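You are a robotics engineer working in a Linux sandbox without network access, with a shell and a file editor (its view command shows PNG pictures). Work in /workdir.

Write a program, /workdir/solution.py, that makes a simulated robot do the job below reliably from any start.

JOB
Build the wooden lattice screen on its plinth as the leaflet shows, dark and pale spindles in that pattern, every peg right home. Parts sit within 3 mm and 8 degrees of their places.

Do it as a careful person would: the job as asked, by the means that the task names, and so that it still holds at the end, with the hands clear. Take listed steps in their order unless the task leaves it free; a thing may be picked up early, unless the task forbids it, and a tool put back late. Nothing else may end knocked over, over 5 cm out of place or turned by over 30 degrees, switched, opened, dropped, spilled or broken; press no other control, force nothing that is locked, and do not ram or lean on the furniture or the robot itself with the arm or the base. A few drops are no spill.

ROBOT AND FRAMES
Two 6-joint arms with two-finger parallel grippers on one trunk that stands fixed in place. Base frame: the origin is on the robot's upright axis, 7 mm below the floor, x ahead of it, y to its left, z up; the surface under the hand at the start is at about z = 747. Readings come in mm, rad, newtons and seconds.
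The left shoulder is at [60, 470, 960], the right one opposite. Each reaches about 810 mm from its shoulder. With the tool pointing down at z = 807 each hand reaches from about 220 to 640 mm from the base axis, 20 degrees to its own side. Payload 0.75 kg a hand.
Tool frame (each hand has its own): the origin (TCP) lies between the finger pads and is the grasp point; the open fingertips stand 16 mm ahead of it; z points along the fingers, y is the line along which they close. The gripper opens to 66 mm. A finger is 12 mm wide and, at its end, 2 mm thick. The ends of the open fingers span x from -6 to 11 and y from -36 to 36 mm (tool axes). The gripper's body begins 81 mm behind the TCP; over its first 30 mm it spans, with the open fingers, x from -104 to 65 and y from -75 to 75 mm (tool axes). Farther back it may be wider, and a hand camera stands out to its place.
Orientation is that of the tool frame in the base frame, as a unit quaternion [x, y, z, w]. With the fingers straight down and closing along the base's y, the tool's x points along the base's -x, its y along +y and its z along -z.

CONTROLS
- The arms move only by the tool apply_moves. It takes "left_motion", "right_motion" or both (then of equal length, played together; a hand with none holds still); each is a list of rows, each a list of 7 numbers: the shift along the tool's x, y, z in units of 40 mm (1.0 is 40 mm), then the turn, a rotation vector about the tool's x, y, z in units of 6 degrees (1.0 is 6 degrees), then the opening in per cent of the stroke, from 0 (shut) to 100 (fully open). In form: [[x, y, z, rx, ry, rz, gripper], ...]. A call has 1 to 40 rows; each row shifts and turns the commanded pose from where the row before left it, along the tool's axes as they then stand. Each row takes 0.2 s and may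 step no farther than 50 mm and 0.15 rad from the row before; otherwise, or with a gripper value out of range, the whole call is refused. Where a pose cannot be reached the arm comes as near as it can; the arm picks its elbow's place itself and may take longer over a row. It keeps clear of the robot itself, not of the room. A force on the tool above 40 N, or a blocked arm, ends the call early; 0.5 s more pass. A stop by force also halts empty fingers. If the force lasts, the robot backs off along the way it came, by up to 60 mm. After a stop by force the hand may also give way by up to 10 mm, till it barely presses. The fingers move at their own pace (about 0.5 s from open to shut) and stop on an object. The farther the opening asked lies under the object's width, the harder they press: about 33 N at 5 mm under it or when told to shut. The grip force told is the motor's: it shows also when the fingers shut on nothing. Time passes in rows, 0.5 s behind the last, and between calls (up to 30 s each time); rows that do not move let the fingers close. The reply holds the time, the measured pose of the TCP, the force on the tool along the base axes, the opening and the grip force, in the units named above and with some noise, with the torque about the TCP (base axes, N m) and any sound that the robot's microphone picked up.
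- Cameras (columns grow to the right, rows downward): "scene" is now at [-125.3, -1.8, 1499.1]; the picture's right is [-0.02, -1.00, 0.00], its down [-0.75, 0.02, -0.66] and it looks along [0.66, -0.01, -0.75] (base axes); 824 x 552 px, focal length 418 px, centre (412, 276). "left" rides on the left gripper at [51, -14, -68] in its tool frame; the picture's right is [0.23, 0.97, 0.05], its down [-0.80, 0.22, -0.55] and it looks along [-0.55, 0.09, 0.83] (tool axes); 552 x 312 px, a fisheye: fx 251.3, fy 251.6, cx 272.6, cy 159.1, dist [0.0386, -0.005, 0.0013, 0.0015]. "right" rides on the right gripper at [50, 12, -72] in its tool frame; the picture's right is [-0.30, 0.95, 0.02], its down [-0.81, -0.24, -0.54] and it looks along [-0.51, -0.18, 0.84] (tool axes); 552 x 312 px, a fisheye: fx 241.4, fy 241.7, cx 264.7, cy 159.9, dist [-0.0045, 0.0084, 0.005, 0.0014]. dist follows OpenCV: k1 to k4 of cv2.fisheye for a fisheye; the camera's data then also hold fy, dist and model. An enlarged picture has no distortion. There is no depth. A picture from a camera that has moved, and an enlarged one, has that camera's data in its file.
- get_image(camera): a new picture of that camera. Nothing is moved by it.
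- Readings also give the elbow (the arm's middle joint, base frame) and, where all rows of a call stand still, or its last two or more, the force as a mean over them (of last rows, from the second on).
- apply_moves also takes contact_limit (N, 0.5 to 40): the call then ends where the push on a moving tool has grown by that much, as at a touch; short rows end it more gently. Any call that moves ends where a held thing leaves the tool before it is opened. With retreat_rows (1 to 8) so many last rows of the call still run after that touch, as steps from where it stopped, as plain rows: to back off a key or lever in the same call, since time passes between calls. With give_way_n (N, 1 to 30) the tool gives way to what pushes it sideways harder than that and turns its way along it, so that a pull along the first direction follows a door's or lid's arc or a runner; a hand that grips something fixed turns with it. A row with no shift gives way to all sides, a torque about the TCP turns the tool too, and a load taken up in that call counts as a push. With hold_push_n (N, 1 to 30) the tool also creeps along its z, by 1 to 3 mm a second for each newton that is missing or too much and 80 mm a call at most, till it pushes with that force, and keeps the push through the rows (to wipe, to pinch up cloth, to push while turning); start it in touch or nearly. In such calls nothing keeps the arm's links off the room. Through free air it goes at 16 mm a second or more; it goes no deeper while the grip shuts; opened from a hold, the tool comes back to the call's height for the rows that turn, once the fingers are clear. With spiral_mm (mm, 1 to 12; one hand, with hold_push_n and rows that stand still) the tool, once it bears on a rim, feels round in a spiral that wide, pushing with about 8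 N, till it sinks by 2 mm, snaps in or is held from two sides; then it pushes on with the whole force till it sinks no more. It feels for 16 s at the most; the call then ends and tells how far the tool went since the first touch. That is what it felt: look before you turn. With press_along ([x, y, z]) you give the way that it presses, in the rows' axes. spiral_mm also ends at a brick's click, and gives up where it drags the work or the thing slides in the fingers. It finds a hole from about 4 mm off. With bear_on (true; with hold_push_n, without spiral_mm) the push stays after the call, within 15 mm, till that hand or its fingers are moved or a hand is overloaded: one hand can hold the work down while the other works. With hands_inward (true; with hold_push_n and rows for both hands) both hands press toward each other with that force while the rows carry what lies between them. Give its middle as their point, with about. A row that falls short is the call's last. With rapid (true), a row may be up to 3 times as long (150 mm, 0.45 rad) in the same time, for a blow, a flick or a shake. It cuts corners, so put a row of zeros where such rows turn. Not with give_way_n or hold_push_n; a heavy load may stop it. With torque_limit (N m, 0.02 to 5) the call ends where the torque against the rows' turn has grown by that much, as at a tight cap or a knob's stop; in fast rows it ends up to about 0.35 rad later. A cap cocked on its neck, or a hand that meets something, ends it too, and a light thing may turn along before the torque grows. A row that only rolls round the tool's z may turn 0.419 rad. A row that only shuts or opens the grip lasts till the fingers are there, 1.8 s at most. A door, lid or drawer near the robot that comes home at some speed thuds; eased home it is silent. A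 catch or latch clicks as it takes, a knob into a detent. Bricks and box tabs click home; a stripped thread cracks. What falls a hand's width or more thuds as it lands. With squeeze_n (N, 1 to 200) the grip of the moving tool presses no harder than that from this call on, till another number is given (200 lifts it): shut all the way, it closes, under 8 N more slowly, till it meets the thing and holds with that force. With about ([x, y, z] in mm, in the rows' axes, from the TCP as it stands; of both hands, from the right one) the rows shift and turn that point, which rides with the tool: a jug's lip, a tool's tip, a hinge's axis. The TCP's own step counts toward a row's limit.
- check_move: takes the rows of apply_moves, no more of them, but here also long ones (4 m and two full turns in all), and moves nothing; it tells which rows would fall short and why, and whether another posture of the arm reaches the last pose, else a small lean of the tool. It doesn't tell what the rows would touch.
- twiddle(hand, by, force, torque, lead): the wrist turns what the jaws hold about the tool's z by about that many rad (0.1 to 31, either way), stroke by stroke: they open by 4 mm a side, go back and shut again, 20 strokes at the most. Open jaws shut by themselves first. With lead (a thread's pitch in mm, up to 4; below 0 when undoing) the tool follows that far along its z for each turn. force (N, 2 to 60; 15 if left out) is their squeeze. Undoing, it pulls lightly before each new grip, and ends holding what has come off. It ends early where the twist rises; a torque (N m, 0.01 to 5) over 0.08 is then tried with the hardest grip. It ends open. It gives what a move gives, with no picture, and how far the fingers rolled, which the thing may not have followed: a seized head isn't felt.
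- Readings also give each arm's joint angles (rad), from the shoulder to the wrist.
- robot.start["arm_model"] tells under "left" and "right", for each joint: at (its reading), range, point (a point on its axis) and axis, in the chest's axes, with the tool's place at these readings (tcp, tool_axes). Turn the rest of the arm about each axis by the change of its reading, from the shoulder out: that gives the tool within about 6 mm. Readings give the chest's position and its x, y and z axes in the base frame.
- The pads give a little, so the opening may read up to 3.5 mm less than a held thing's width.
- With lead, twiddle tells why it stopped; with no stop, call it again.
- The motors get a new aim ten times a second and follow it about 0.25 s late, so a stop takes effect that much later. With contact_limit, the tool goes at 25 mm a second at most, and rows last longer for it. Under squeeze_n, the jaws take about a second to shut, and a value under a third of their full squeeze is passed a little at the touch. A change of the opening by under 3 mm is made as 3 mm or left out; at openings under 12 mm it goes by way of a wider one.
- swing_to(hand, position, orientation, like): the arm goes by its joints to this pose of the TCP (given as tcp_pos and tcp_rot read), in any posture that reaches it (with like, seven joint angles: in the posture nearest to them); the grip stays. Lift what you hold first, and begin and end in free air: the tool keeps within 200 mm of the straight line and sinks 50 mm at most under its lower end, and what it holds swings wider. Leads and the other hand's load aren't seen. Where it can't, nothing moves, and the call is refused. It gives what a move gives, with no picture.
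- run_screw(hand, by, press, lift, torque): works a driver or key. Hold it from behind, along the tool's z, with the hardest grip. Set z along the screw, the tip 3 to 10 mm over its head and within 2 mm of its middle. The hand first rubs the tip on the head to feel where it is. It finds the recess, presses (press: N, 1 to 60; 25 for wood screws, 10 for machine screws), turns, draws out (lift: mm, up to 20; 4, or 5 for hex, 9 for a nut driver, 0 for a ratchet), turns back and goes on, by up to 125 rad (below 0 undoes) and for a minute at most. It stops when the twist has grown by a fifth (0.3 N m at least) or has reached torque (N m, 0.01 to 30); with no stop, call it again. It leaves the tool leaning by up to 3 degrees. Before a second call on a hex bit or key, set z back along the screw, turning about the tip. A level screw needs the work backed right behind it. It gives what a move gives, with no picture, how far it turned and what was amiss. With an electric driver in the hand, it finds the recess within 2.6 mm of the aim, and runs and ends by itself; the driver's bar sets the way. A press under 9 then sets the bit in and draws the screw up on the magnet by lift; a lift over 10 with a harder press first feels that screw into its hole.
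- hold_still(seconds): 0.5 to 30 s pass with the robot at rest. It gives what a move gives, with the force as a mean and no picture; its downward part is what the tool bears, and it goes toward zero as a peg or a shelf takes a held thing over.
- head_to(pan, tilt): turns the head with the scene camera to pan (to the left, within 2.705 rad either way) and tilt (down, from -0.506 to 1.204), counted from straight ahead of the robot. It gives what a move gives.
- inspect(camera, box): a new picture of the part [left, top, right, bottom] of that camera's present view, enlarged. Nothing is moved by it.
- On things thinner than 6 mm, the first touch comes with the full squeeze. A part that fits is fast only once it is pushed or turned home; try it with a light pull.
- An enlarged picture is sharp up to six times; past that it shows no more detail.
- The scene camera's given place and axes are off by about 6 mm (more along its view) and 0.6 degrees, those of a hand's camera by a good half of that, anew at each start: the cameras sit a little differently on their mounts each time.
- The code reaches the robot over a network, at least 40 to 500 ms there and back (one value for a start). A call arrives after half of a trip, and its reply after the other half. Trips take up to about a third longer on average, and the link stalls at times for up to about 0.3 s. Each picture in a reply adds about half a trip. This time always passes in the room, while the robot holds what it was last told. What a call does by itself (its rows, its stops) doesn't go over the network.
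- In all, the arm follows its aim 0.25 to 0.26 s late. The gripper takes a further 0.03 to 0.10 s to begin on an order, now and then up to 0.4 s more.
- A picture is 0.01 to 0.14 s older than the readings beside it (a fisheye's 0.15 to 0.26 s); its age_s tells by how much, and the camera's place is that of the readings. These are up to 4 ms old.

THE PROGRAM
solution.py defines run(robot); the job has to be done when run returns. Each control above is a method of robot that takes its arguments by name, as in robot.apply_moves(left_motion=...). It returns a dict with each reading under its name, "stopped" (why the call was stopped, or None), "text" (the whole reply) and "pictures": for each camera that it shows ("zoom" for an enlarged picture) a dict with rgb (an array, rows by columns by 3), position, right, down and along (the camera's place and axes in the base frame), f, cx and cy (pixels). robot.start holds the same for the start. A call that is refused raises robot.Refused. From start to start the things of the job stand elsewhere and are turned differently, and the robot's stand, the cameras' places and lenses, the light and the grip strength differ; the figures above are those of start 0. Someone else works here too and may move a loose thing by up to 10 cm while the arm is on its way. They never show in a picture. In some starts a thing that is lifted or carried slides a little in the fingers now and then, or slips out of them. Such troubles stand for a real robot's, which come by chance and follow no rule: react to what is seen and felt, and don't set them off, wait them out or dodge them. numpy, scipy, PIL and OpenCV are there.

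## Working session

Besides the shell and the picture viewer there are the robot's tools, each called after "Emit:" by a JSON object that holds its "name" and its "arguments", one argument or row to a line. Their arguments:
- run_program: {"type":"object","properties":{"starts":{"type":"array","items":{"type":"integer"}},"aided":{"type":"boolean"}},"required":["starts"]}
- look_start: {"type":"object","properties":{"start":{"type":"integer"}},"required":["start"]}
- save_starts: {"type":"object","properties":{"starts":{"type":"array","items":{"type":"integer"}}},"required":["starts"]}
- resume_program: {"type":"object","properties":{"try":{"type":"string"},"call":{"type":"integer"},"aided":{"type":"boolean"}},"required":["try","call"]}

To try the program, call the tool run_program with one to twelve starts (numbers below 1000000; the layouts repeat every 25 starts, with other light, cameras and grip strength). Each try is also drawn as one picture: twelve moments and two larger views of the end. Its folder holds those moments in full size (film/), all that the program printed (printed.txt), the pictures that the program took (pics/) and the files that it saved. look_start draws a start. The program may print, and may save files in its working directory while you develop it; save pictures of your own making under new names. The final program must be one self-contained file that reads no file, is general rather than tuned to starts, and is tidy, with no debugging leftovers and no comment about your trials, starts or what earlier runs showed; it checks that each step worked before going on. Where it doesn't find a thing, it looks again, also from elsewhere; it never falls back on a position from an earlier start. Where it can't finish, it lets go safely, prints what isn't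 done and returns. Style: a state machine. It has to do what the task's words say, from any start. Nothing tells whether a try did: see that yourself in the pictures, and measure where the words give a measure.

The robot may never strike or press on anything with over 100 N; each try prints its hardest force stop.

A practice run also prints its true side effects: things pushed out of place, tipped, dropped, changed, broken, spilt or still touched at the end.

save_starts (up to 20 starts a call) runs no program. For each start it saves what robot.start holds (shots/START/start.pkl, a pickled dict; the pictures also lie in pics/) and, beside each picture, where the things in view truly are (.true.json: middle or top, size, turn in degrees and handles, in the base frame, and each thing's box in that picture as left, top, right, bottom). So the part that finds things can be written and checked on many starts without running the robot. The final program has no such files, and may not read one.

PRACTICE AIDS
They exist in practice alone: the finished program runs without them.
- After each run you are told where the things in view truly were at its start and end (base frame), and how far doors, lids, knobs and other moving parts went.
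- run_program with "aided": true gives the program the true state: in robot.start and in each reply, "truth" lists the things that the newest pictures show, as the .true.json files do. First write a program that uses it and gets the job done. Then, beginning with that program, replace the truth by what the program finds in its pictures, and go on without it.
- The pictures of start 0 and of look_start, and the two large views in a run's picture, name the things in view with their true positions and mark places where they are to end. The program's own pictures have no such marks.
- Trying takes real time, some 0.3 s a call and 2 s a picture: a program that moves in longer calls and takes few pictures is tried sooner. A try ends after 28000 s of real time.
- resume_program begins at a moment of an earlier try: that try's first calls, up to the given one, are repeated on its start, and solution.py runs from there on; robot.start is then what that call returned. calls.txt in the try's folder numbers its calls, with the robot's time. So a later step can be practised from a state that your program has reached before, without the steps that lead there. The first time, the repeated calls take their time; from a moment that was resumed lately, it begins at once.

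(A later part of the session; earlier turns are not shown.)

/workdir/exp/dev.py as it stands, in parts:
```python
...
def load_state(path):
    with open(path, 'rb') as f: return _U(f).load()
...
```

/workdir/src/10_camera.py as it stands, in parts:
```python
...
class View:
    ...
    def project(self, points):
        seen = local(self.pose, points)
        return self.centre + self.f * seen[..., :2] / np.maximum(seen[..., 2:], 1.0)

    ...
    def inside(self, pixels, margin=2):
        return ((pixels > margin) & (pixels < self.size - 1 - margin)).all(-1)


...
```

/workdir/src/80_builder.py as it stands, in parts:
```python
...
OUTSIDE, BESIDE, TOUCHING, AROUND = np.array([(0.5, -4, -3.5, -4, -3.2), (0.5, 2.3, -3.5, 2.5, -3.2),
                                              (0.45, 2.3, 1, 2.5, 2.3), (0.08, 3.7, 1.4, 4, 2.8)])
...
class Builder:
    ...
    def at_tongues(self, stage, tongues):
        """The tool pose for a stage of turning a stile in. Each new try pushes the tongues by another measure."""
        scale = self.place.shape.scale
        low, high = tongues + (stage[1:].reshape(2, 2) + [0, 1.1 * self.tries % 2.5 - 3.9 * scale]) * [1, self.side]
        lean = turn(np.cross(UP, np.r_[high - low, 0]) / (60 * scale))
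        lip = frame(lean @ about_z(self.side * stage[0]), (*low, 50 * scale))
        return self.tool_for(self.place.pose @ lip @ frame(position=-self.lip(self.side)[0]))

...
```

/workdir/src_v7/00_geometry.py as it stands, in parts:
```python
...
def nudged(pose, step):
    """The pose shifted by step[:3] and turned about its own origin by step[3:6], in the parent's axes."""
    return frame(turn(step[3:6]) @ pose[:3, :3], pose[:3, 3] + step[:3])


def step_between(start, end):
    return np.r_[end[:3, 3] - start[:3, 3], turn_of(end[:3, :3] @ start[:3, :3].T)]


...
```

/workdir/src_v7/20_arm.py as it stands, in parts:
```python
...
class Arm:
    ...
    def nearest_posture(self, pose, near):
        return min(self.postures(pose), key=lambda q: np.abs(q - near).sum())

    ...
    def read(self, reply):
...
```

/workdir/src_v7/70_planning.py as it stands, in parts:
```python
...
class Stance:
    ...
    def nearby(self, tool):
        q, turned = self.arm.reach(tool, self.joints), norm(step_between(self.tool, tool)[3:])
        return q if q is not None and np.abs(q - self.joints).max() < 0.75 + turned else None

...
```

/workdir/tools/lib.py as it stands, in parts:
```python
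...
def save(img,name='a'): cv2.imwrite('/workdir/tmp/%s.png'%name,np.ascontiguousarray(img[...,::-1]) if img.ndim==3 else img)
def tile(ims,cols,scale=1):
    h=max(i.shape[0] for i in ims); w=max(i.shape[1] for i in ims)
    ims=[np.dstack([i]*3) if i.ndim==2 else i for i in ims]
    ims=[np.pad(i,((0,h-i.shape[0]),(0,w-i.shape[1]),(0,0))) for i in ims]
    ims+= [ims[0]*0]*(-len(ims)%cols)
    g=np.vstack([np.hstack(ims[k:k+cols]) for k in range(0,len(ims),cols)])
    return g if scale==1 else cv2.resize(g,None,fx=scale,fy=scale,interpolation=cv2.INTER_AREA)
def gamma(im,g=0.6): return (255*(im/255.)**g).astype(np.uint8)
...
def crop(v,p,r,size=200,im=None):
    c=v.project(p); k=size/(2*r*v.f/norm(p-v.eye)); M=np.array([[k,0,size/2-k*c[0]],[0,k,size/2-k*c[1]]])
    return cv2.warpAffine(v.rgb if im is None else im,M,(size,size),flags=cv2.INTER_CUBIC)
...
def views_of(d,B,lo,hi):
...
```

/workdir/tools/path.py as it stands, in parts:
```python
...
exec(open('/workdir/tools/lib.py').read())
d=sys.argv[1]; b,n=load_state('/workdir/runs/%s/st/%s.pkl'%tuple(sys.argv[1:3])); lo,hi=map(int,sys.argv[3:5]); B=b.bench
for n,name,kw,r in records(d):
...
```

```bash
cd /workdir && sed -n 1,60p src/40_shapes.py | head -5; grep -n "class Thing" -A70 src/*.py | cut -d- -f2- | cut -c1-170 | head -110; awk -F'[][ ]' '$2>=765 && $2<=830' runs/034_start42/out.txt | grep -v "trim \|review \|again " | cut -c1-220
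```

```text
# ---------------------------------------------------------------- the shapes of the parts

COLUMNS = np.array([-78.0, -26.0, 26.0, 78.0])
POSTS = np.array([-130.0, 130.0])
SPINDLE_PROFILE = [(4.4, 10.4), (7.05, 9.05), (9.5, 5.4), (10.9, 6.8), (12, 4.6), (13.9, 4.6), (15.4, 7.4),
src/62_finding.py:10:class Thing:
11-    """A thing, where it was last seen. A gripper that works at it keeps a margin more from its neighbours."""
12-
13-    pegged, margin = False, 0.0
14-
15-    def __init__(self, kind, shape, pose, tone=None):
16-        self.kind, self.shape, self.pose, self.tone = kind, shape, pose, tone
17-
18-    def __str__(self):
19-        return f"{self.tone} {self.kind}" if self.tone else self.kind
20-
21-    @property
22-    def skin(self):
23-        return carry(self.pose, self.shape.skin)
24-
25-    @property
26-    def size(self):
27-        return norm(np.ptp(self.shape.skin, axis=0))
28-
29-    @property
30-    def middle(self):
31-        return carry(self.pose, (self.shape.skin.min(0) + self.shape.skin.max(0)) / 2)
32-
33-    @property
34-    def lead_ins(self):
35-        """The poses by way of which it may be brought here or taken away."""
36-        return [shifted(self.pose, 42 * UP)]
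37-
38-
39-class Place(Thing):
40-    """A part as it is to sit on a base: the plinth, a rack or the mat."""
41-
42-    def __init__(self, kind, shape, tone, base, seat):
43-        self.kind, self.shape, self.tone, self.base, self.seat = kind, shape, tone, base, seat
44-        self.pegged = not isinstance(base, Mat)
45-        self.margin = 5.0 * (self.pegged and base.kind == "plinth")
46-        self.tongued = kind == "stile" and self.margin > 0
47-        self.risk = 3.5 if kind in ("spindle", "stile") and seat[2, 2] < 0.5 else 2.0
48-        self.filled = False
49-
50-    @property
51-    def pose(self):
52-        return self.base.pose @ self.seat
53-
54-    @property
55-    def lead_ins(self):
56-        if self.tongued:
57-            return [self.pose @ frame(about_z(0.5 * side), (-11, -10 * side, 18)) for side in (-1, 1)]
58-        return super().lead_ins
59-
60-
61-def slab(pose, middle, half):
62-    shape = Shape(1.0)
63-    shape.add_box(middle, half)
64-    return Thing("fixture", shape, pose)
65-
66-
67-def solids_of(things, margin=0.0):
68-    return np.vstack([np.zeros((0, 6, 4)), *(box_planes(t.pose, t.shape.boxes, margin) for t in things)])
69-
70-
71-def peaks(score, count, radius):
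72-    """The cells of the highest peaks of a map."""
73-    tops = np.argwhere(score == cv2.dilate(score, np.ones((2 * radius + 1,) * 2)))
74-    return tops[np.argsort(-score[tuple(tops.T)])[:count]]
75-
76-
77-def resting(shape, axes):
78-    """The pose of a shape that is turned so and rests on the level z = 0, its middle over the origin."""
79-    points = shape.skin @ axes.T
80-    return frame(axes, -np.r_[(points.min(0) + points.max(0))[:2] / 2, points[:, 2].min()])
[765 939s]   gauge [(90, 0.7), (23, 0.88), (60, 0.86), (71, 0.75)] shift [-0.39  0.01  0.08] err [ 0.39  0.04  0.03 -0.08 -0.01  0.  ] part [-0.22 -0.14  0.07 -0.15  0.3  -0.22]
[765 939s]   inserted [ 0.07 -0.41  0.49  0.16  0.74  0.49]
[770 944s]   check [(104, 0.74), (104, 0.88)] [ 0.49 -0.41  0.08  0.99 -0.09  0.08]
[770 944s] route 1 0.0
[774 952s]     sway 0.53 [-2.55 -0.42  2.72 -0.65  0.28  1.19]
[774 952s] JOB 16 stile right cost 4.5 ((0, 0, 142), -65, 90, 0.0, 0) from [ 658.15 -250.49  842.72] to [617.92  -4.88 848.46]  [ 0.61  0.79  1.29 -1.4   0.91 -1.23] [ 0.81  0.9   1.06 -1.36  0.43 -1.59]
[774 952s] route 1 0.0
[779 958s]   refit [(103, 0.83), (12, 0.94)] [0.35 0.91 0.41 0.08 0.28 0.05] err [-1.15  0.98 -0.45]
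[782 962s]   at part [1.03 0.18 0.84 0.07 0.27 0.33]
[783 963s]   shut 21.8 23.079800411637024
[784 965s] route 2 2.0
[790 970s]   gauge [(80, 0.78), (16, 0.7), (55, 0.79), (81, 0.72)] shift [0.56 0.01 0.17] err [-2.12  0.39 -1.16 -0.   -0.02  0.  ] part [-1.56 -0.66  0.75 -0.98 -0.86 -0.25]
[791 971s]   brought [  3.77 -10.33  18.54] now [  2.65 -10.33  17.28   3.49 -10.16  17.28] out [0.78 0.63]
[794 973s]   gauge [(78, 0.79), (16, 0.75), (55, 0.73), (79, 0.72)] shift [-0.04  0.03  0.01] err [-1.72  0.25 -1.19 -0.04  0.01  0.01] part [-0.47  0.09 -0.12 -0.14 -0.07 -0.04]
[795 973s]     sway 0.46 [-2.07 -0.1   1.74 -1.89 -0.04  1.26]
[796 973s]   tongues [ 6.07  0.8   6.13 -0.57] reviewed [ 5.91  0.43  5.92 -0.32]
[796 973s] SETBACK engage a straight move leaves the arm's reach
[798 977s] route 1 0.0
[811 989s]     sway 0.53 [-2.41 -0.22  2.53 -0.93  0.33  1.04]
[812 989s]   askew stile 0.35 0.89 [  0.04  -0.5    7.54   8.75 -25.24   5.74]
[812 989s] stile 0.8006367 0.5515382905322052
[812 989s] stile 0.67675906 0.37749987645352145
[812 989s] stile 0.67471594 0.343729964946724
[812 989s] stile 0.66742885 0.34194140021669694
[812 989s] stile 0.6504645 0.3760347729938619
[812 989s] stile 0.46004704 0.305379470939746
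[812 989s] missing {'stile': 1}
[815 998s]   held [np.float64(0.73)] [-0.66  0.08 -0.03  0.83  0.13 -0.35]
[815 998s] REDIRECT [618.34  -4.91 848.46] 2.044167970143454
[815 998s] route 1 0.0
[821 1012s]   gauge [(80, 0.78), (20, 0.78), (49, 0.82), (80, 0.72)] shift [0.13 0.06 0.09] err [-1.85 -0.11 -1.64 -0.01 -0.04  0.01] part [ 0.14 -0.24  0.31 -0.23  2.27 -0.31]
[822 1014s]   brought [  3.77 -10.33  18.54] now [  4.1  -11.52  16.56   3.7  -10.63  16.56] out [0.78 0.63]
[825 1015s]   gauge [(78, 0.79), (20, 0.71), (56, 0.74), (77, 0.74)] shift [0.02 0.01 0.01] err [-1.6   0.07 -1.41 -0.04 -0.03  0.02] part [-0.5   0.14 -0.19  0.03  0.01  0.08]
[826 1015s]     sway 0.47 [-1.2   0.2   1.79 -1.93 -0.06  0.2 ]
[827 1015s]   tongues [ 6.06  0.86  6.12 -0.41] reviewed [ 6.07  0.76  6.11 -0.05]
[827 1015s] SETBACK engage a straight move leaves the arm's reach
[829 1019s] route 1 0.0
```

```bash
cd /workdir && cat exp/dev.py | head -120; ls runs/034_start42/st | sort -n | tr '\n' ' ' | cut -c1-1500
```

```text
# ---- dev only
import os, pickle, time, traceback, sys
np.set_printoptions(precision=2, suppress=True, linewidth=220)
class Recorder:
    def __init__(s, robot):
        s._r = robot; s.start = robot.start; s.Refused = robot.Refused; s.n = 0; s.clock = 0; s.truth = robot.start.get('truth')
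        s._f = open('rec.pkl', 'wb'); s._put('start', {}, robot.start)
    def _put(s, name, kw, r):
        if isinstance(r, dict):
            s.clock = r.get('clock', s.clock); s.truth = r.get('truth', s.truth)
            r = dict(r); r['pictures'] = {k: {a: b for a, b in v.items() if a != 'rgb'} for k, v in r.get('pictures', {}).items()}
        pickle.dump((s.n, name, kw, r), s._f); s._f.flush()
    def __getattr__(s, name):
        if name.startswith('_'): raise AttributeError(name)
        def call(**kw):
            s.n += 1
            try: r = getattr(s._r, name)(**kw)
            except s.Refused as e:
                s._put(name, kw, str(e)); s.n -= 1; log('REFUSED', name, str(e)[:200]); raise
            s._put(name, kw, r)
            if r.get('stopped'): log('STOPPED', r['stopped'])
            for l in r['text'].split('\n'):
                if name not in ('inspect', 'get_image') and not l.startswith(('left_', 'right_', 'clock', 'chest', 'head pan', 'left joints allow', 'right joints allow')): log('TEXT', l)
            return r
        return call
REC = None
LOG = None
def log(*a):
    global LOG
    if LOG is None: LOG = open('out.txt', 'w') if REC is not None and isinstance(REC, Recorder) else sys.stdout
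    print('[%d %.0fs]' % (REC.n, REC.clock) if REC else '', *a, file=LOG, flush=True)
def dev_wrap(fn):
    def run(robot):
        global REC
        REC = Recorder(robot); t0 = time.time()
        try: fn(REC)
        except SystemExit: pass
        except Exception: log(traceback.format_exc()); print('EXC', traceback.format_exc()[-300:])
        log('real %.0f s, cpu %.0f s' % (time.time() - t0, time.process_time()))
    return run
class _P(pickle.Pickler):
    def persistent_id(s, o):
        if isinstance(o, Recorder): return 'robot'
        if isinstance(o, type) and globals().get(o.__name__) is o and o.__module__ == __name__: return 'class:' + o.__name__
class _U(pickle.Unpickler):
    def persistent_load(s, k): return REC if k == 'robot' else globals()[k[6:]]
def save_state(obj, name=None):
    with open(name or 'state_%d.pkl' % REC.n, 'wb') as f: _P(f).dump(obj)
def load_state(path):
    with open(path, 'rb') as f: return _U(f).load()
def overlay(view, items, g=0.75):
    im=(255*(view.rgb/255.)**g).astype(np.uint8).copy()
    for it in items:
        if isinstance(it, (Fit,Sight)):
            for s in getattr(it,'sights',[it]):
                if s.view is view:
                    for p,k in zip(s.pixels+s.slope@(s.end-s.x),s.weights): cv2.circle(im,tuple((p*8).astype(int)),8,((0,255,0) if isinstance(s.shape,Group) else (0,255,255)) if k>.4 else (255,0,0),-1,cv2.LINE_AA,3)
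        else:
            shape,pose=it[:2]; P,_=shape.outline(local(pose,view.eye))
            for p in view.project(carry(pose,P)):
                if abs(p).max()<3000: cv2.circle(im,tuple((p*8).astype(int)),8,it[2] if len(it)>2 else (0,255,255),-1,cv2.LINE_AA,3)
    return im
def note_sights(sights):
    if not isinstance(REC,Recorder) or not sights: return
    views=list({id(s.view):s.view for s in sights}.values()); ims=[overlay(v,sights) for v in views]
    ims=[cv2.resize(i,(int(552*i.shape[1]/i.shape[0]),552),interpolation=cv2.INTER_AREA) for i in ims]
    os.makedirs('fits',exist_ok=True); cv2.imwrite('fits/%04d.jpg'%REC.n,np.hstack(ims)[...,::-1],[cv2.IMWRITE_JPEG_QUALITY,88])
STOP_AT=[None]
def checkpoint(b,state):
    n=state.__name__
    if n in('choose','recover','align','finish','search','carry'):
        os.makedirs('st',exist_ok=True); save_state((b,n),'st/%d.pkl'%REC.n)
    if STOP_AT[0] and STOP_AT[0](b,n): raise SystemExit
def resume(robot,path):
    b,n=load_state(path); REC.n=int(os.path.basename(path)[:-4]); b.calibrate=getattr(b,n); first=b.calibrate
    def once():
        del b.calibrate; return first()
    once.__name__='resumed'; b.calibrate=once; b.run()
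def deg6(d): return d*[1,1,1,57.3,57.3,57.3]
View.__getstate__=lambda s:{k:v for k,v in s.__dict__.items() if k!='edges'}
Bench.leaning=[]; Bench.bars=[]; Builder.engaged=False
Builder.legs=0; Place.margin=0.0
95.pkl 105.pkl 108.pkl 131.pkl 142.pkl 146.pkl 168.pkl 180.pkl 183.pkl 202.pkl 212.pkl 214.pkl 235.pkl 244.pkl 247.pkl 268.pkl 278.pkl 281.pkl 299.pkl 311.pkl 324.pkl 336.pkl 339.pkl 357.pkl 368.pkl 380.pkl 391.pkl 394.pkl 416.pkl 426.pkl 430.pkl 452.pkl 462.pkl 465.pkl 487.pkl 497.pkl 500.pkl 519.pkl 530.pkl 543.pkl 554.pkl 557.pkl 575.pkl 585.pkl 598.pkl 609.pkl 611.pkl 630.pkl 645.pkl 658.pkl 669.pkl 671.pkl 696.pkl 705.pkl 708.pkl 745.pkl 774.pkl 784.pkl 787.pkl 796.pkl 815.pkl 818.pkl 827.pkl 846.pkl 849.pkl 858.pkl 877.pkl 880.pkl 899.pkl 910.pkl 913.pkl 922.pkl 940.pkl 943.pkl 952.pkl 970.pkl 973.pkl 982.pkl 1000.pkl 1003.pkl 1028.pkl 1039.pkl 1041.pkl 1050.pkl 1068.pkl 1071.pkl 1080.pkl 1098.pkl 1101.pkl 1110.pkl 1128.pkl 1131.pkl 
```

```bash
cd /workdir && cat > tools/i1.py <<'E'
exec(open('/workdir/tools/lib.py').read())
b,n=load_state('/workdir/runs/034_start42/st/796.pkl')
arm=b.arm; print(n,b.side,b.job.give.lead_in,arm.joints)
t=np.array([[6.07,.43],[6.13,-.32]])
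for nm,s in zip('OBTA',(OUTSIDE,BESIDE,TOUCHING,AROUND)): print(nm,arm.nearest_posture(b.at_tongues(s,t),arm.joints))
g=b.job.give
for p in g.thing.lead_ins: print('lead',g.nearby(p@g.relative), arm.nearest_posture(p@g.relative,g.joints))
goal=b.at_tongues(OUTSIDE,t); ch=step_between(arm.pose,goal); q=arm.joints
for k in range(1,11):
    q=arm.nearest_posture(nudged(arm.pose,ch*k/10),q); print(q)
E
python3 tools/i1.py
```

```text
recover 1 1 [ 0.79  0.85  1.09 -1.34  0.39 -1.63]
O [ 0.61  0.86  1.08 -1.89 -0.25 -1.34]
B [ 0.62  0.86  1.06 -1.94 -0.24 -1.29]
T [ 0.64  0.83  1.14 -1.72 -0.16 -1.49]
A [ 0.78  0.83  1.13 -1.45  0.31 -1.56]
lead None [ 0.92  1.22  0.36 -1.09  1.12 -1.79]
lead [ 0.61  0.85  1.09 -1.92 -0.23 -1.32] [ 0.61  0.85  1.09 -1.92 -0.23 -1.32]
[ 0.77  0.84  1.11 -1.35  0.32 -1.65]
[ 0.75  0.83  1.13 -1.35  0.26 -1.67]
[ 0.73  0.83  1.14 -1.34  0.2  -1.71]
[ 0.71  0.82  1.14 -1.28  0.14 -1.79]
[ 0.7   0.82  1.14 -1.09  0.08 -2.01]
[ 0.68  0.82  1.14 -0.2   0.04 -2.94]
[ 0.66  0.83  1.13 -2.23 -0.07 -0.93]
[ 0.64  0.84  1.12 -1.98 -0.13 -1.2 ]
[ 0.62  0.84  1.1  -1.91 -0.19 -1.3 ]
[ 0.61  0.86  1.08 -1.89 -0.25 -1.34]
```

```bash
cd /workdir; awk -F'[][ ]' '$2>=222 && $2<=300 || $2>=470 && $2<=570' runs/034_start44/out.txt | grep -v "trim \|review \|route" | cut -c1-200 | grep -v "again spindle" | head -90; ls runs/034_start44 runs/034_start44/film
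```

```text
[224 302s]   check [(139, 0.73), (124, 0.62)] [-0.69 -0.09  0.86 -0.79 -0.08  0.86]
[227 304s] JOB 5 bar right cost 1.2 ((np.float64(-26.0), 0, 11), 0, 0, 0.0, 0) from [ 280.74 -101.35  758.47] to [ 400.91 -107.85  820.93]  [ 1.01  0.53  1.85 -0.01  0.75 -0.53] [ 0.79  0.59  1.48  0.
[232 309s]   refit [(186, 0.81), (191, 0.72)] [-0.26 -0.11 -0.04 -0.27 -0.17 -0.05] err [0. 0. 0.]
[235 314s]   at part [-0.42  0.23  0.74 -0.2   0.08  0.11]
[236 314s]   shut 18.9 19.53624088279167
[238 318s] STOPPED stopped (right hand): the held thing left the tool; the commanded pose is now the measured one
[238 318s] TEXT stopped (right hand): the held thing left the tool; the commanded pose is now the measured one
[238 318s] SETBACK carry the bar has slipped out of the fingers
[247 320s]   plinth again 0.7588802449203566 [-0.2  -0.08  0.    0.    0.    0.06]
[267 358s]   again rack None 0.79 0.8
[267 358s]   again rack None 0.83 0.69
[267 358s]   again stile None 0.77 0.89
[267 358s]   again stile None 0.86 0.89
[267 358s]   again rail None 0.78 0.78
[267 358s]   again crest None 0.72 0.93
[267 358s]   again bar None 0.72 1.0
[268 358s]   askew bar 0.42 0.89 [  2.76  -0.16 -13.32  -6.63   1.17  -4.21]
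[268 358s] missing {'bar': 1}
[268 358s] JOB 5 bar right cost 8.9 ((np.float64(-26.0), 0, 11), 0, 0, 0.0, -12) from [228.17 -69.48 758.71] to [300.17  -0.12 758.72] VIA [ 1.07  0.6   1.73  0.2   0.92 -0.71] [ 1.01  0.8   1.33  0.2
[273 368s]   refit [(191, 0.84), (230, 0.69)] [-0.15 -0.3  -0.49 -0.39  0.37 -0.03] err [-0.  0.  0.]
[275 371s]   at part [-0.2   0.28  0.03 -0.11 -0.04  0.01]
[276 372s]   shut 19.0 19.53624088279167
[280 375s]   held [np.float64(0.61), np.float64(0.68)] [-1.07  0.22  1.98 -0.89 12.34 -0.54]
[280 375s] REDIRECT [300.17  -0.12 758.72] 0.942215789298123
[285 380s]   held [np.float64(0.74), np.float64(0.66)] [-0.1   0.12  0.   -0.08 -0.1   0.07]
[292 387s]   trimmed [-0.37 -0.7  -0.95 -0.21 -0.04 -0.  ]
[292 387s]   brought [0. 0. 5.] now [0.37 0.7  5.57 0.37 0.7  6.32] out [0.46 0.89]
[293 389s]   brought [-0. -0. -1.] now [ 0.38  0.74 -1.5   0.36  0.75 -0.08] out [0.46 0.89]
[298 394s]   check [(186, 0.82), (171, 0.76)] [ 0.13  0.91  0.46 -0.42  1.15 -0.59]
[298 394s] JOB 5 bar right cost 1.1 ((np.float64(-26.0), 0, 11), 0, 0, 0.0, 0) from [300.02   0.91 758.65] to [ 400.71 -107.93  820.93]  [ 1.1   0.78  1.35 -0.01  1.01 -0.06] [ 0.79  0.59  1.48  0.   
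[471 605s]   gauge [(836, 0.7), (188, 0.68), (146, 0.66), (106, 0.71)] shift [-0.13 -0.14  0.03] err [ 0.18  0.63 -0.24  0.06  0.1   0.02] part [ 0.05 -0.31 -0.12  0.04  0.31  0.02]
[472 606s]   brought [ 0.    0.   15.79] now [ 0.12  0.46 15.66  0.42  0.48 15.66] out [0.76 0.65]
[475 608s]   gauge [(829, 0.7), (181, 0.69), (147, 0.67), (106, 0.66)] shift [0.01 0.01 0.01] err [ 0.46  0.53 -0.36  0.02  0.12  0.06] part [ 0.47 -0.03  0.46  0.14  0.15  0.08]
[477 610s]   trimmed [-0.11  0.13 -1.25  0.14  0.33  0.09]
[477 610s]   brought [ 0.32 -0.38 11.79] now [ 0.43 -0.52 13.04  0.1  -0.38 13.04] out [0.76 0.65]
[478 612s]   brought [ 0.5  -0.63  3.79] now [ 0.05 -0.2   4.88 -0.17 -0.18  4.88] out [0.76 0.65]
[479 613s]   brought [-0.  -0.  -0.5] now [ 0.55  0.13  0.77  0.15 -0.03  0.77] out [0.76 0.65]
[482 614s]   gauge [(812, 0.69), (166, 0.66), (131, 0.66), (106, 0.72)] shift [ 0.24 -0.08 -0.06] err [ 0.06  0.83  0.16 -0.04 -0.04 -0.01] part [-0.43 -0.12  0.17 -0.01 -0.21 -0.02]
[482 614s]   inserted [ 0.29  0.22  0.94 -0.46  0.2   0.94]
[487 620s]   check [(127, 0.6), (160, 0.71)] [-0.46  0.18  0.66 -0.3   0.38  0.66]
[490 622s]     sway 0.51 [ 0.53 -0.34 -0.58  0.26 -0.32 -0.04]
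[490 622s] SEARCH 0 bar
[528 664s]   again rack None 0.83 0.93
[528 664s]   again rack None 0.84 0.92
[528 664s]   again stile None 0.76 1.0
[528 664s]   again stile None 0.83 1.0
[528 664s]   again rail None 0.81 1.0
[528 664s]   again crest None 0.71 0.93
[529 664s]   askew bar 0.39 0.97 [ -6.69   1.03   0.81   2.93   0.46 -10.1 ]
[529 664s] missing {'bar': 1}
[529 664s] SEARCH 1 bar
[567 719s]   again rack None 0.8 0.89
[567 719s]   again rack None 0.82 0.83
[567 719s]   again stile None 0.74 0.89
[567 719s]   again stile None 0.86 0.89
[567 719s]   again rail None 0.8 1.0
[567 719s]   again crest None 0.67 1.0
[568 719s]   askew bar 0.4 0.88 [ -6.05   1.04  -4.14   3.28   0.64 -17.88]
[568 719s] missing {'bar': 1}
[568 719s] SEARCH 2 bar
runs/034_start44:
calls.txt
film
film.png
fits
out.txt
pics
printed.txt
rec.pkl
solution.py
st

runs/034_start44/film:
00_0s.png
01_26s.png
02_69s.png
03_97s.png
04_170s.png
05_217s.png
06_308s.png
07_386s.png
08_541s.png
09_674s.png
10_891s.png
11_974s.png
```

```bash
cd /workdir && sed -n 1,9p src/62_finding.py; sed -n 82,245p src/62_finding.py
```

```text
# ---------------------------------------------------------------- finding the parts

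QUARTER = np.pi / 2
FACES = {"plinth": [[(0, 0)]], "rack": [[(0, 0), (0, 2)]], "bar": [[(0, 0), (1, 0)]], "rail": [[(0, 0), (1, 0)]],
         "crest": [[(0, 0)], [(1, 0)], [(1, 2)]], "stile": [list(itertools.product(range(4), (0, 2)))]}
SURE = {"plinth": 0.62, "rack": 0.54, "bar": 0.66, "rail": 0.7, "crest": 0.54, "stile": 0.56, "spindle": 0.55}
CORNERS = np.array(list(itertools.product((-1, 1), repeat=3)))



class Plan:
    """The scene camera's views drawn on the level of the mat: their edges, and where wood hides the felt."""

    UNTOLD = 0.5

    def __init__(self, mat, views):
        self.chart = Chart(mat.pose, -mat.HALF - 100, mat.HALF + [-20, 100], 3.0)
        self.views, self.eye = views, local(mat.pose, views[0].eye)
        drawn = [Chart(mat.pose, self.chart.low, mat.HALF + [-17, 103], 1.5).draw(view, blur(view.rgb, 1)) for view in views]
        count, (rows, columns) = sum(seen for _, seen in drawn), self.chart.shape
        rgb = sum(np.float32(rgb) * seen[..., None] for rgb, seen in drawn) / np.maximum(count, 1)[..., None]
        seen = cv2.erode(np.uint8(count > 0), np.ones((9, 9)))[::2, ::2]
        self.edges = np.float32([blur(cv2.dilate(clear * seen, np.ones((3, 3))), 0.7) for clear in Edges(rgb).clear])[:, :rows, :columns] / 255
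        logs, seen = log_colour(cv2.pyrDown(rgb))[:rows, :columns], seen[:rows, :columns]
        felt = felt_colour(logs[seen > 0])
        cells = np.argwhere(cv2.erode(np.uint8(like_felt(logs, felt)), np.ones((3, 3))))
        on_mat = cv2.fillConvexPoly(np.zeros(self.chart.shape), cv2.convexHull(np.int32(cells[:, ::-1])), 1)
        self.wood = np.float32(np.where(seen * on_mat > 0, np.clip((logs - felt) @ [5, -5, 0] - 0.6, 0, 1), self.UNTOLD))

    def cells(self, points, eye):
        """How many cells from the origin an eye sees points on the level."""
        return (eye[:2] + (points[..., :2] - eye[:2]) * eye[2] / (eye[2] - points[..., 2:])) / self.chart.cell

    def silhouette(self, size, origin, eye, shape, pose):
        image = np.zeros(size, np.float32)
        corners = self.cells(carry(pose, shape.boxes[:, None, :3] + shape.boxes[:, None, 3:] * CORNERS), eye)
        for box in np.int32(16 * (origin + corners))[..., ::-1]:
            cv2.fillConvexPoly(image, cv2.convexHull(box), 1, shift=4)
        return image

    def guesses(self, shape, rest, known, count):
        """The poses in which a resting shape would best explain what the known things do not."""
        best, yaws = np.full(self.chart.shape, -1, np.float32), np.zeros(self.chart.shape)
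        explained = np.zeros(self.chart.shape, np.float32)
        for thing in known:
            explained += self.silhouette(self.chart.shape, -self.chart.low / self.chart.cell, self.eye, thing.shape,
                                         inverse(self.chart.pose) @ thing.pose)
        wood = np.pad(np.where(explained > 0, 0.3, self.wood), 63, constant_values=self.UNTOLD)
        edges = np.pad(self.edges * (explained == 0), ((0, 0), (63, 63), (63, 63)))
        for band in np.array_split(np.arange(self.chart.shape[1]), 4):
            eye = self.eye - [-100, self.chart.low[1] + band.mean() * self.chart.cell, 0]
            for yaw in np.radians(np.arange(0, 180, 3)):
                pose = frame(about_z(yaw)) @ rest
                inner = self.silhouette((127, 127), 63, eye, shape, pose)
                rim = cv2.dilate(inner, np.ones((5, 5))) - inner
                score = 0.4 * cv2.matchTemplate(wood[:, band[0]:band[-1] + 127], inner / inner.sum() - 0.6 * rim / rim.sum(), cv2.TM_CCORR)
                points, tangents = shape.outline(local(pose, eye))
                cells = self.cells(carry(pose, points), eye)
                ways = self.cells(carry(pose, points + tangents), eye) - cells
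                bins = np.round(-heading(ways.T) * BINS / np.pi).astype(int) % BINS
                weights = np.float32((np.bincount(bins)[bins] + 10) ** -0.5)
                for k, (i, j), weight in zip(bins, np.round(cells + [63, 63 + band[0]]).astype(int), weights / weights.sum()):
                    score += weight * edges[k, i:i + len(score), j:j + len(band)]
                yaws[:, band] = np.where(score > best[:, band], yaw, yaws[:, band])
                best[:, band] = np.maximum(score, best[:, band])
        self.best = best  # DEV
        return [frame(self.chart.pose[:3, :3] @ about_z(yaws[tuple(cell)]), self.chart.points(cell))
                for cell in peaks(best, count, 5)]


def overlaps(thing, others):
    return len(others) > 0 and (gaps(thing.skin, solids_of(others)).min(0) < 1).mean() > 0.25


def best_fit(fits):
    return max(fits, key=lambda fit: fit.quality)


def best_first(finds, known):
    """Yields things in the order of their quality, but for those that lie where another one does."""
    known = list(known)
    for quality, thing in sorted(finds, key=lambda find: -find[0]):
        thing.quality = quality  # DEV
        if not overlaps(thing, known):
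            known.append(thing)
            yield thing


def find_lying(kind, shape, plan, views, known):
    """Yields the long things of a kind that lie on the mat or beside it, on whichever face."""
    level, solids, finds = about_y(QUARTER * (kind == "stile")), solids_of(known), []
    spread = (7, 3, 1, 0, 0, 1.5, 0.03 * (kind == "plinth"))
    for faces in FACES[kind]:
        rests = [resting(shape, about_z(QUARTER * yaw) @ about_x(QUARTER * roll) @ level) for roll, yaw in faces]
        for guess in plan.guesses(shape, rests[0], known, 14):
            if overlaps(Thing(kind, shape, guess @ rests[0]), known):
                continue
            fit = best_fit(Fit(shape, guess @ rest, spread, plan.views, solids, about=guess) for rest in rests)
            if kind in ("bar", "rail") and fit.quality > 0.5:
                starts = (fit.pose @ frame(position=(x * shape.scale, 0, 0)) for x in (-52, 0, 52))
                fit = best_fit(Fit(shape, start, (1, 1, 0.5, 0, 0, 0.5), plan.views, solids) for start in starts)
            QS.append((kind, fit.quality, fit.share, fit.pose[:3, 3]))  # DEV
            if fit.quality > SURE[kind] - 0.12 and fit.share > 0.45:
                again = Fit(shape, fit.pose, (2, 2, 3, 2, 0.7, 0.4, spread[6]), views, solids, about=guess)
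                QS.append((kind + "2", again.quality, again.share, again.pose[:3, 3] - fit.pose[:3, 3]))  # DEV
                if max(fit.quality, again.quality) > SURE[kind]:
                    finds.append((max(fit.quality, again.quality), Thing(kind, shape, again.pose)))
    yield from best_first(finds, known)


def grooved(shape, pose, views, solids):
    """How clearly the views show a groove down a stile's face and a notch in its top, on the side of its x."""
    across = (-8.5, -3, -1, 1, 3, 8.5)
    side = shape.scale * np.array([[(12.2, y, z) for y in across] for z in np.linspace(30, 155, 16)])
    top = shape.scale * np.array([[(x, y, 160.2) for y in across] for x in np.linspace(6.5, 10.5, 6)])
    solids, total = np.vstack([solids, box_planes(pose, shape.boxes[-1:], 0.3)]), 0.0
    for view, (face, normal) in itertools.product(views, ((side, pose[:3, 0]), (top, pose[:3, 2]))):
        points = carry(pose, face).reshape(-1, 3)
        pixels = np.float32(view.project(points)).reshape(-1, 6, 2)
        seen = view.inside(pixels) & ~hidden(points, view.eye, np.vstack([view.solids, solids])).reshape(-1, 6)
        rows = seen[:, ::5].any(1) & (seen[:, 1:5].sum(1) > 1)
        if unit(view.eye - points.mean(0)) @ normal > 0.15 and rows.sum() > 2:
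            tones = cv2.remap(view.edges.tones, pixels, None, cv2.INTER_LINEAR)
            steps = np.where(seen[:, None, ::5], norm(tones[:, 1:5, None] - tones[:, None, ::5]), 1).min(2) * seen[:, 1:5]
            total += rows.mean() * (min(np.median(steps.max(1)[rows]), 0.7) - 0.35)
    return total


def groove_turn(stile, views, solids, trust=0.0):
    """The quarter turns by which a stile's pose has its groove on the wrong side, as a frame."""
    turns = [frame(about_z(QUARTER * k)) for k in range(4)]
    return turns[np.argmax([grooved(stile.shape, stile.pose @ turns[k], views, solids) + trust * (k == 0) for k in range(4)])]


def poll(mat, views, images, heights):
    """The mean of images, one for each view, at the points over the mat. Returns it by height, and its chart."""
    chart = Chart(mat.pose, -mat.HALF - 30, mat.HALF + [-60, 30], 3.0)
    votes, voters = np.zeros((2, len(heights), *chart.shape), np.float32)
    for view, image in zip(views, images):
        coarse = np.stack(np.meshgrid(*(np.arange(4, n, 8) for n in view.size)), -1)
        free = ~hidden(view.eye + 300 * view.rays(coarse.reshape(-1, 2)), view.eye, view.solids)
        free = cv2.resize(np.float32(free.reshape(coarse.shape[:2])), tuple(map(int, view.size)))
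        image = cv2.merge([np.float32(image) * free, free])
        for k, height in enumerate(heights):
            drawn = chart.draw(view, image, height)[0]
            votes[k] += drawn[..., 0]
            voters[k] += drawn[..., 1]
    return (votes + 0.15) / (voters + 0.6), chart


def find_standing_stiles(shape, mat, views, known):
    """Yields the stiles that stand upright: where all views show dark wood at all heights."""
    known = list(known)
    dark = [(view.edges.tones[..., 0] < np.log(125)) & (view.edges.tones[..., 1] > 0.33) for view in views]
    votes, chart = poll(mat, views, dark, shape.scale * np.linspace(25, 170, 8))
    votes = blur(votes.mean(0), 2)
    for cell in peaks(votes, 8, 8):
        foot = chart.points(cell * 1.0, 17.5 * shape.scale)
        if votes[tuple(cell)] < 0.45 or overlaps(Thing("stile", shape, frame(None, foot)), known):
            continue
        fit = best_fit(Fit(shape, frame(about_z(yaw), foot), (4, 4, 3, 0.7, 0.7, 12), views, solids_of(known))
                       for yaw in np.radians([0, 120, 240]))
        start = fit.pose @ groove_turn(Thing("stile", shape, fit.pose), views, solids_of(known))
        fit = Fit(shape, start, (1, 1, 1, 0.3, 0.3, 3), views, solids_of(known))
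        log("stile", votes[tuple(cell)], fit.quality)
        if fit.quality > SURE["stile"]:
            known.append(Thing("stile", shape, fit.pose))
            yield known[-1]


def roundness(view, radius, z):
    """For every other pixel, how well the edges round it outline a ball at about a height."""
    pixels = np.stack(np.meshgrid(*(np.arange(0, n, 2) for n in view.size)), -1)
```

```bash
cd /workdir && cat > tools/i2.py <<'E'
exec(open('/workdir/tools/lib.py').read())
import sys
run,st,lo,hi=sys.argv[1],sys.argv[2],int(sys.argv[3]),int(sys.argv[4]); p=np.array(list(map(float,sys.argv[5:8]))); r=float(sys.argv[8])
b,n=load_state('/workdir/runs/%s/st/%s.pkl'%(run,st)); B=b.bench
vs=[v for v in views_of(run,B,lo,hi) if v.inside(v.project(p))]
ims=[]
for v in vs[:8]:
    im=gamma(crop(v,p,r,380),.75).copy(); cv2.putText(im,str(v.n),(3,14),0,.5,(255,255,0)); ims.append(im)
save(tile(ims,4))
E
ls runs/034_start44/st | sort -n | tr '\n' ' '; python3 tools/i2.py 034_start44 238 238 268 341 -106 765 150
```

```text
91.pkl 100.pkl 103.pkl 127.pkl 138.pkl 141.pkl 159.pkl 170.pkl 173.pkl 191.pkl 202.pkl 205.pkl 227.pkl 237.pkl 238.pkl 268.pkl 280.pkl 298.pkl 307.pkl 310.pkl 332.pkl 343.pkl 346.pkl 364.pkl 374.pkl 377.pkl 395.pkl 407.pkl 420.pkl 431.pkl 434.pkl 453.pkl 464.pkl 468.pkl 490.pkl 529.pkl 568.pkl 606.pkl 645.pkl 687.pkl 733.pkl 
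```

View /workdir/tmp/a.png

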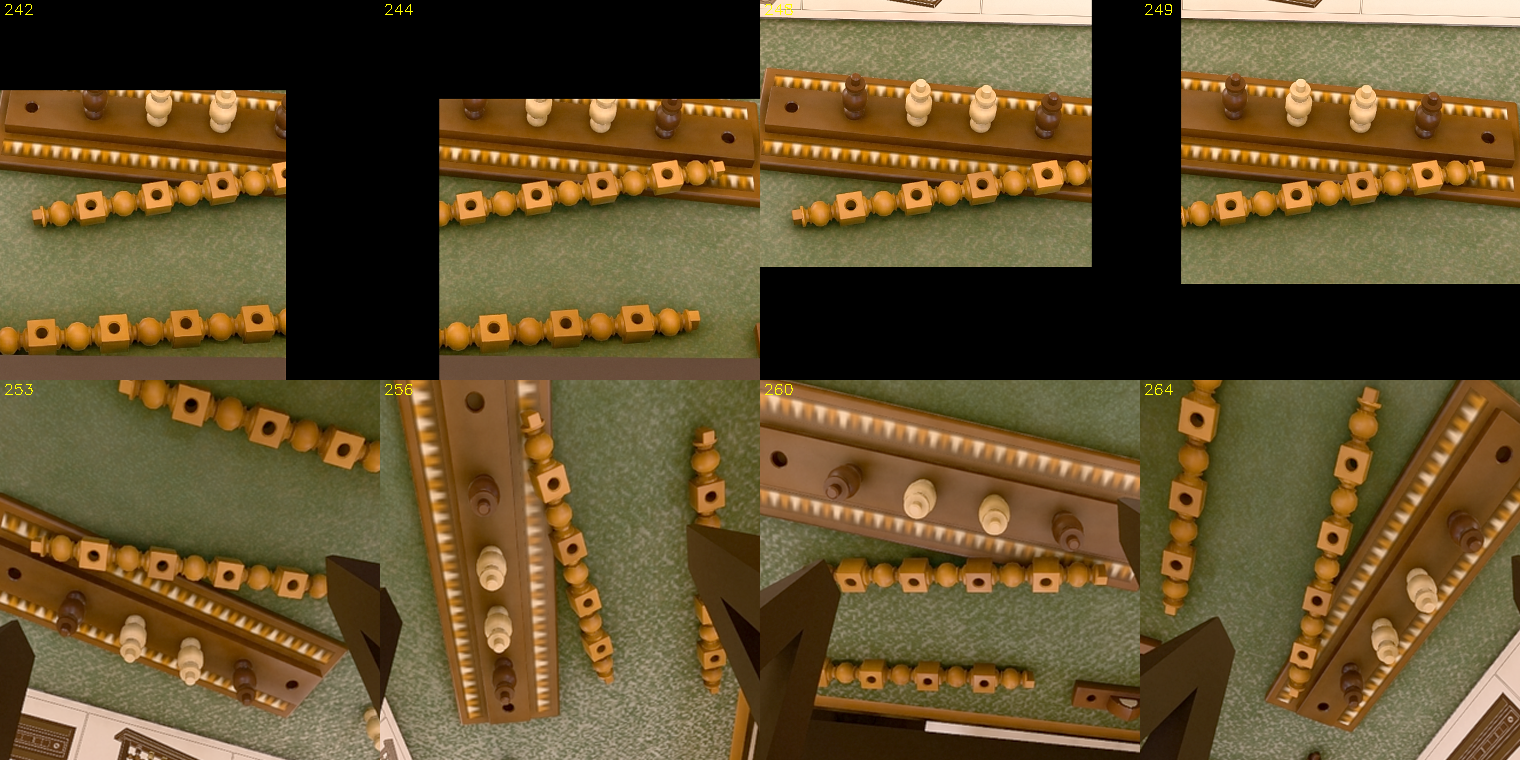

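```bash
cd /workdir; for d in runs/02[5-9]_* runs/03[034]_* runs/017_*; do grep -H -A1 "TEXT.*left the tool" $d/out.txt 2>/dev/null | grep -v "TEXT\|^--" | cut -c1-150; grep -H "SETBACK.*\(slipped\|does not sit in\)" $d/out.txt | cut -c1-150; done | sort -u; grep -n "ARCHES =" -A2 src/40_shapes.py; cat src/50_fitting.py | sed -n 60,150p
```

```text
runs/030_start25/out.txt:[619 827s] SETBACK grasp the pale spindle does not sit in the fingers
runs/030_start25/out.txt:[756 1014s] SETBACK grasp the pale spindle does not sit in the fingers
runs/030_start25/out.txt:[823 1153s] SETBACK grasp the pale spindle does not sit in the fingers
runs/030_start25/out.txt:[857 1224s] SETBACK grasp the pale spindle does not sit in the fingers
runs/030_start25/out.txt:[923 1333s] SETBACK grasp the pale spindle does not sit in the fingers
runs/030_start25/out.txt:[989 1452s] SETBACK grasp the dark spindle does not sit in the fingers
runs/030_start30/out.txt:[471 590s] SETBACK grasp the dark spindle does not sit in the fingers
runs/030_start37/out.txt-[743 929s] SETBACK grasp the rail does not sit in the fingers
runs/030_start37/out.txt-[744 930s] route 1 0.0
runs/030_start37/out.txt:[743 929s] SETBACK grasp the rail does not sit in the fingers
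runs/033_start26/out.txt-[245 390s] SETBACK lift the bar does not sit in the fingers
runs/033_start26/out.txt:[245 390s] SETBACK lift the bar does not sit in the fingers
runs/034_start36/out.txt:[600 1007s] SETBACK grasp the dark spindle does not sit in the fingers
runs/034_start39/out.txt-[478 613s] SETBACK carry the bar has slipped out of the fingers
runs/034_start39/out.txt:[478 613s] SETBACK carry the bar has slipped out of the fingers
runs/034_start40/out.txt-[724 1021s] SETBACK lift the rail does not sit in the fingers
runs/034_start40/out.txt:[724 1021s] SETBACK lift the rail does not sit in the fingers
runs/034_start41/out.txt:[266 429s] SETBACK grasp the bar does not sit in the fingers
runs/034_start41/out.txt:[307 483s] SETBACK grasp the bar does not sit in the fingers
runs/034_start44/out.txt-[238 318s] SETBACK carry the bar has slipped out of the fingers
runs/034_start44/out.txt:[238 318s] SETBACK carry the bar has slipped out of the fingers
7:ARCHES = [(0, 30, 39.5), (56, 24, 27.5), (-56, 24, 27.5), (98, 16, 17.5), (-98, 16, 17.5)]
8-CHAMFER = 1.05
9-STILE_HOLE = np.array([100.0, 27.0, 17.0])
        grid = self.pixels[:, None] + offsets[:, None] * self.normals[:, None]
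        colours = sum(cv2.remap(self.view.edges.tones, np.float32(grid + k * self.along[:, None]), None,
                                cv2.INTER_LINEAR, borderMode=cv2.BORDER_REPLICATE) for k in (-2, 0, 2)) / 3
        steep = norm(colours[:, 2:] - colours[:, :-2])
        three = np.array([steep[:, :-2], steep[:, 1:-1], steep[:, 2:]])
        floor = 0.015 + 1.5 * np.percentile(steep, 40, axis=1, keepdims=True)
        clear = np.where(three.argmax(0) == 1, three[1] ** 2 / (three[1] ** 2 + floor ** 2), 0)
        clear *= np.sqrt(three[1] / (cv2.dilate(three[1], np.ones((1, 9))) + 1e-6))
        best = np.argsort(-clear, axis=1)[:, :4]
        self.offsets = np.take_along_axis(offsets[2:-2] + np.clip(peak_offset(three), -1, 1), best, 1)
        self.clear = np.take_along_axis(clear, best, 1)
        self.rate = (self.slope * self.normals[..., None]).sum(1)

    def misses(self, x, tolerance):
        """For each point, how far off its likeliest edge is, and how much that counts."""
        miss = self.offsets - (self.rate @ (x - self.x))[:, None]
        weight = self.clear / (1 + (miss / tolerance) ** 2) ** 2
        best = weight.argmax(1)[:, None]
        return np.take_along_axis(miss, best, 1)[:, 0], np.take_along_axis(weight, best, 1)[:, 0]


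class Doubt:
    """The ways in which a pose may be off: shifts, turns (degrees) and growth, in and about a frame."""

    def __init__(self, about, spread):
        self.about, self.back, self.spread = about, inverse(about), spread
        spread = np.r_[spread, 0][:7] * np.array([1, 1, 1, *[np.pi / 180] * 3, 1])
        self.basis = np.diag(spread)[:, spread > 0]
        self.size = self.basis.shape[1]

    def __call__(self, x):
        step = self.basis @ x
        return self.about @ frame(turn(step[3:6]) * (1 + step[6]), step[:3]) @ self.back


def sights_of(subjects, x):
    """The sights worth having of some subjects, each a view, a shape, its pose by the unknowns, and solids."""
    sights = [Sight(*subject, x) for subject in subjects]
    return [sight for sight in sights if len(sight.pixels) >= 10]


def search(subjects, x, free=1.0):
    """Tries many values of the free unknowns at random, and then others ever closer round the best of them."""
    sights, dice = sights_of(subjects, x), np.random.default_rng(0)
    if not sights:
        return x
    moves = free * np.sqrt(np.max([(sight.slope ** 2).sum(1).mean(0) for sight in sights], 0)) + 1e-6
    count = sum(len(sight.pixels) for sight in sights)
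    xs = np.vstack([x, x + 1.2 * free * dice.normal(size=(2500, len(x)))])
    for radius in (13, 13, 6, 6, 3, 3)[0 if moves.max() > 20 else 2:]:
        score = sum(sight.scores(xs, radius) for sight in sights) / count
        best = xs[np.argsort(0.002 * (xs ** 2).sum(1) - score)[:30]]
        jitter = free * np.minimum(0.5 * radius / moves, 0.5)
        xs = np.vstack([best, np.repeat(best, 25, 0) + jitter * dice.normal(size=(750, len(x)))])
    return best[0]


def refine(subjects, x):
    """Draws the outlines onto the edges near them. Returns the unknowns and the sights, each with its weights."""
    for tolerances in ((5, 4, 3, 2), (2, 1.5, 1.5, 1.5)):
        sights = sights_of(subjects, x)
        for sight in sights:
            sight.find_edges(9)
        for tolerance in tolerances:
            normal, pull = np.eye(len(x)), -x
            for sight in sights:
                miss, weight = sight.misses(x, tolerance)
                weighed = sight.rate.T * weight / (1.5 + 0.25 * sight.zoom) ** 2
                normal, pull = normal + weighed @ sight.rate, pull + weighed @ miss
            x = x + np.linalg.solve(normal, pull)
    for sight in sights:
        sight.weights = sight.misses(x, 2.5)[1]
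        sight.end = x  # DEV
    return x, sights


def quality_of(sights):
    """The share of some outlines that lies on edges."""
    return np.concatenate([[0.0], *(sight.weights for sight in sights)]).mean()


class Fit:
    """The pose in which a shape's outline lies best on the edges in some views, and the share of it in sight."""

    def __init__(self, shape, start, spread, views, solids=np.zeros((0, 6, 4)), about=None):
        doubt = Doubt(start if about is None else about, spread)
        subjects = [(view, shape, lambda x: doubt(x) @ start, solids) for view in views
                    if view.inside(view.project(carry(start, shape.skin))).mean() > 0.1]
        x, self.sights = refine(subjects, search(subjects, np.zeros(doubt.size)))
        self.pose = doubt(x) @ start
        self.growth = norm(self.pose[:3, 0])grep: runs/017_*/out.txt: No such file or directory
```

```bash
cd /workdir && cp -r src src_v7b && cat tools/sub.py && sed -n 1,200p src/00_geometry.py | grep -n "^def \|\"\"\"" | cut -c1-150 | head -60; grep -n "def gaps" -A8 src/*.py; grep -n "def hidden" -A14 src/*.py | cut -d- -f3-
```

```text
import glob
def path(k): return glob.glob('/workdir/src/%s*'%k)[0]
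def sub(k, old, new):
    s=open(path(k)).read(); assert s.count(old)==1,(k,old,s.count(old)); open(path(k),'w').write(s.replace(old,new))
def between(k, start, end, new):
    s=open(path(k)).read(); i=s.index(start); j=s.index(end,i) if end else len(s); open(path(k),'w').write(s[:i]+new+s[j:])
1:"""Builds the wooden lattice screen on its plinth, as its leaflet shows.
4:"""
17:    """A step did not work; it may be tried again."""
22:def unit(v):
27:def norm(v):
31:def turn(vector):
32:    """The rotation matrix of a rotation vector."""
36:def turn_of(matrix):
37:    """The rotation vector of a rotation matrix."""
44:def about_x(angle):
49:def about_y(angle):
54:def about_z(angle):
59:def wrap(angle):
63:def heading(v):
67:def frame(rotation=None, position=(0, 0, 0)):
75:def inverse(pose):
79:def carry(pose, points):
80:    """Points given in a frame, in that frame's parent."""
84:def local(pose, points):
85:    """Points given in a frame's parent, in that frame."""
89:def shifted(pose, shift):
93:def nudged(pose, step):
94:    """The pose shifted by step[:3] and turned about its own origin by step[3:6], in the parent's axes."""
98:def step_between(start, end):
102:def quaternion(matrix):
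108:def jacobian(function, x, eps=1e-3):
113:def blur(image, sigma):
src/40_shapes.py:52:def gaps(points, solids):
src/40_shapes.py-53-    """About how far each point lies outside each solid."""
src/40_shapes.py-54-    return heights_over(points, solids).max(1)
src/40_shapes.py-55-
src/40_shapes.py-56-
src/40_shapes.py-57-def box_points(boxes, spacing):
src/40_shapes.py-58-    """Points spread over the faces of boxes."""
src/40_shapes.py-59-    points = []
src/40_shapes.py-60-    for box in boxes:
src/40_shapes.py:44:def hidden(points, eye, solids):
    """Which points the eye cannot see for the solids."""
    heights = heights_over(points, solids)
    rate = heights_over(eye[None], solids) - heights + 1e-9
    crossing = -heights / rate
    return (np.where(rate < 0, crossing, 0).max(1) < np.where(rate > 0, crossing, 1).min(1)).any(0)


def gaps(points, solids):
    """About how far each point lies outside each solid."""
    return heights_over(points, solids).max(1)


def box_points(boxes, spacing):
    """Points spread over the faces of boxes."""
```

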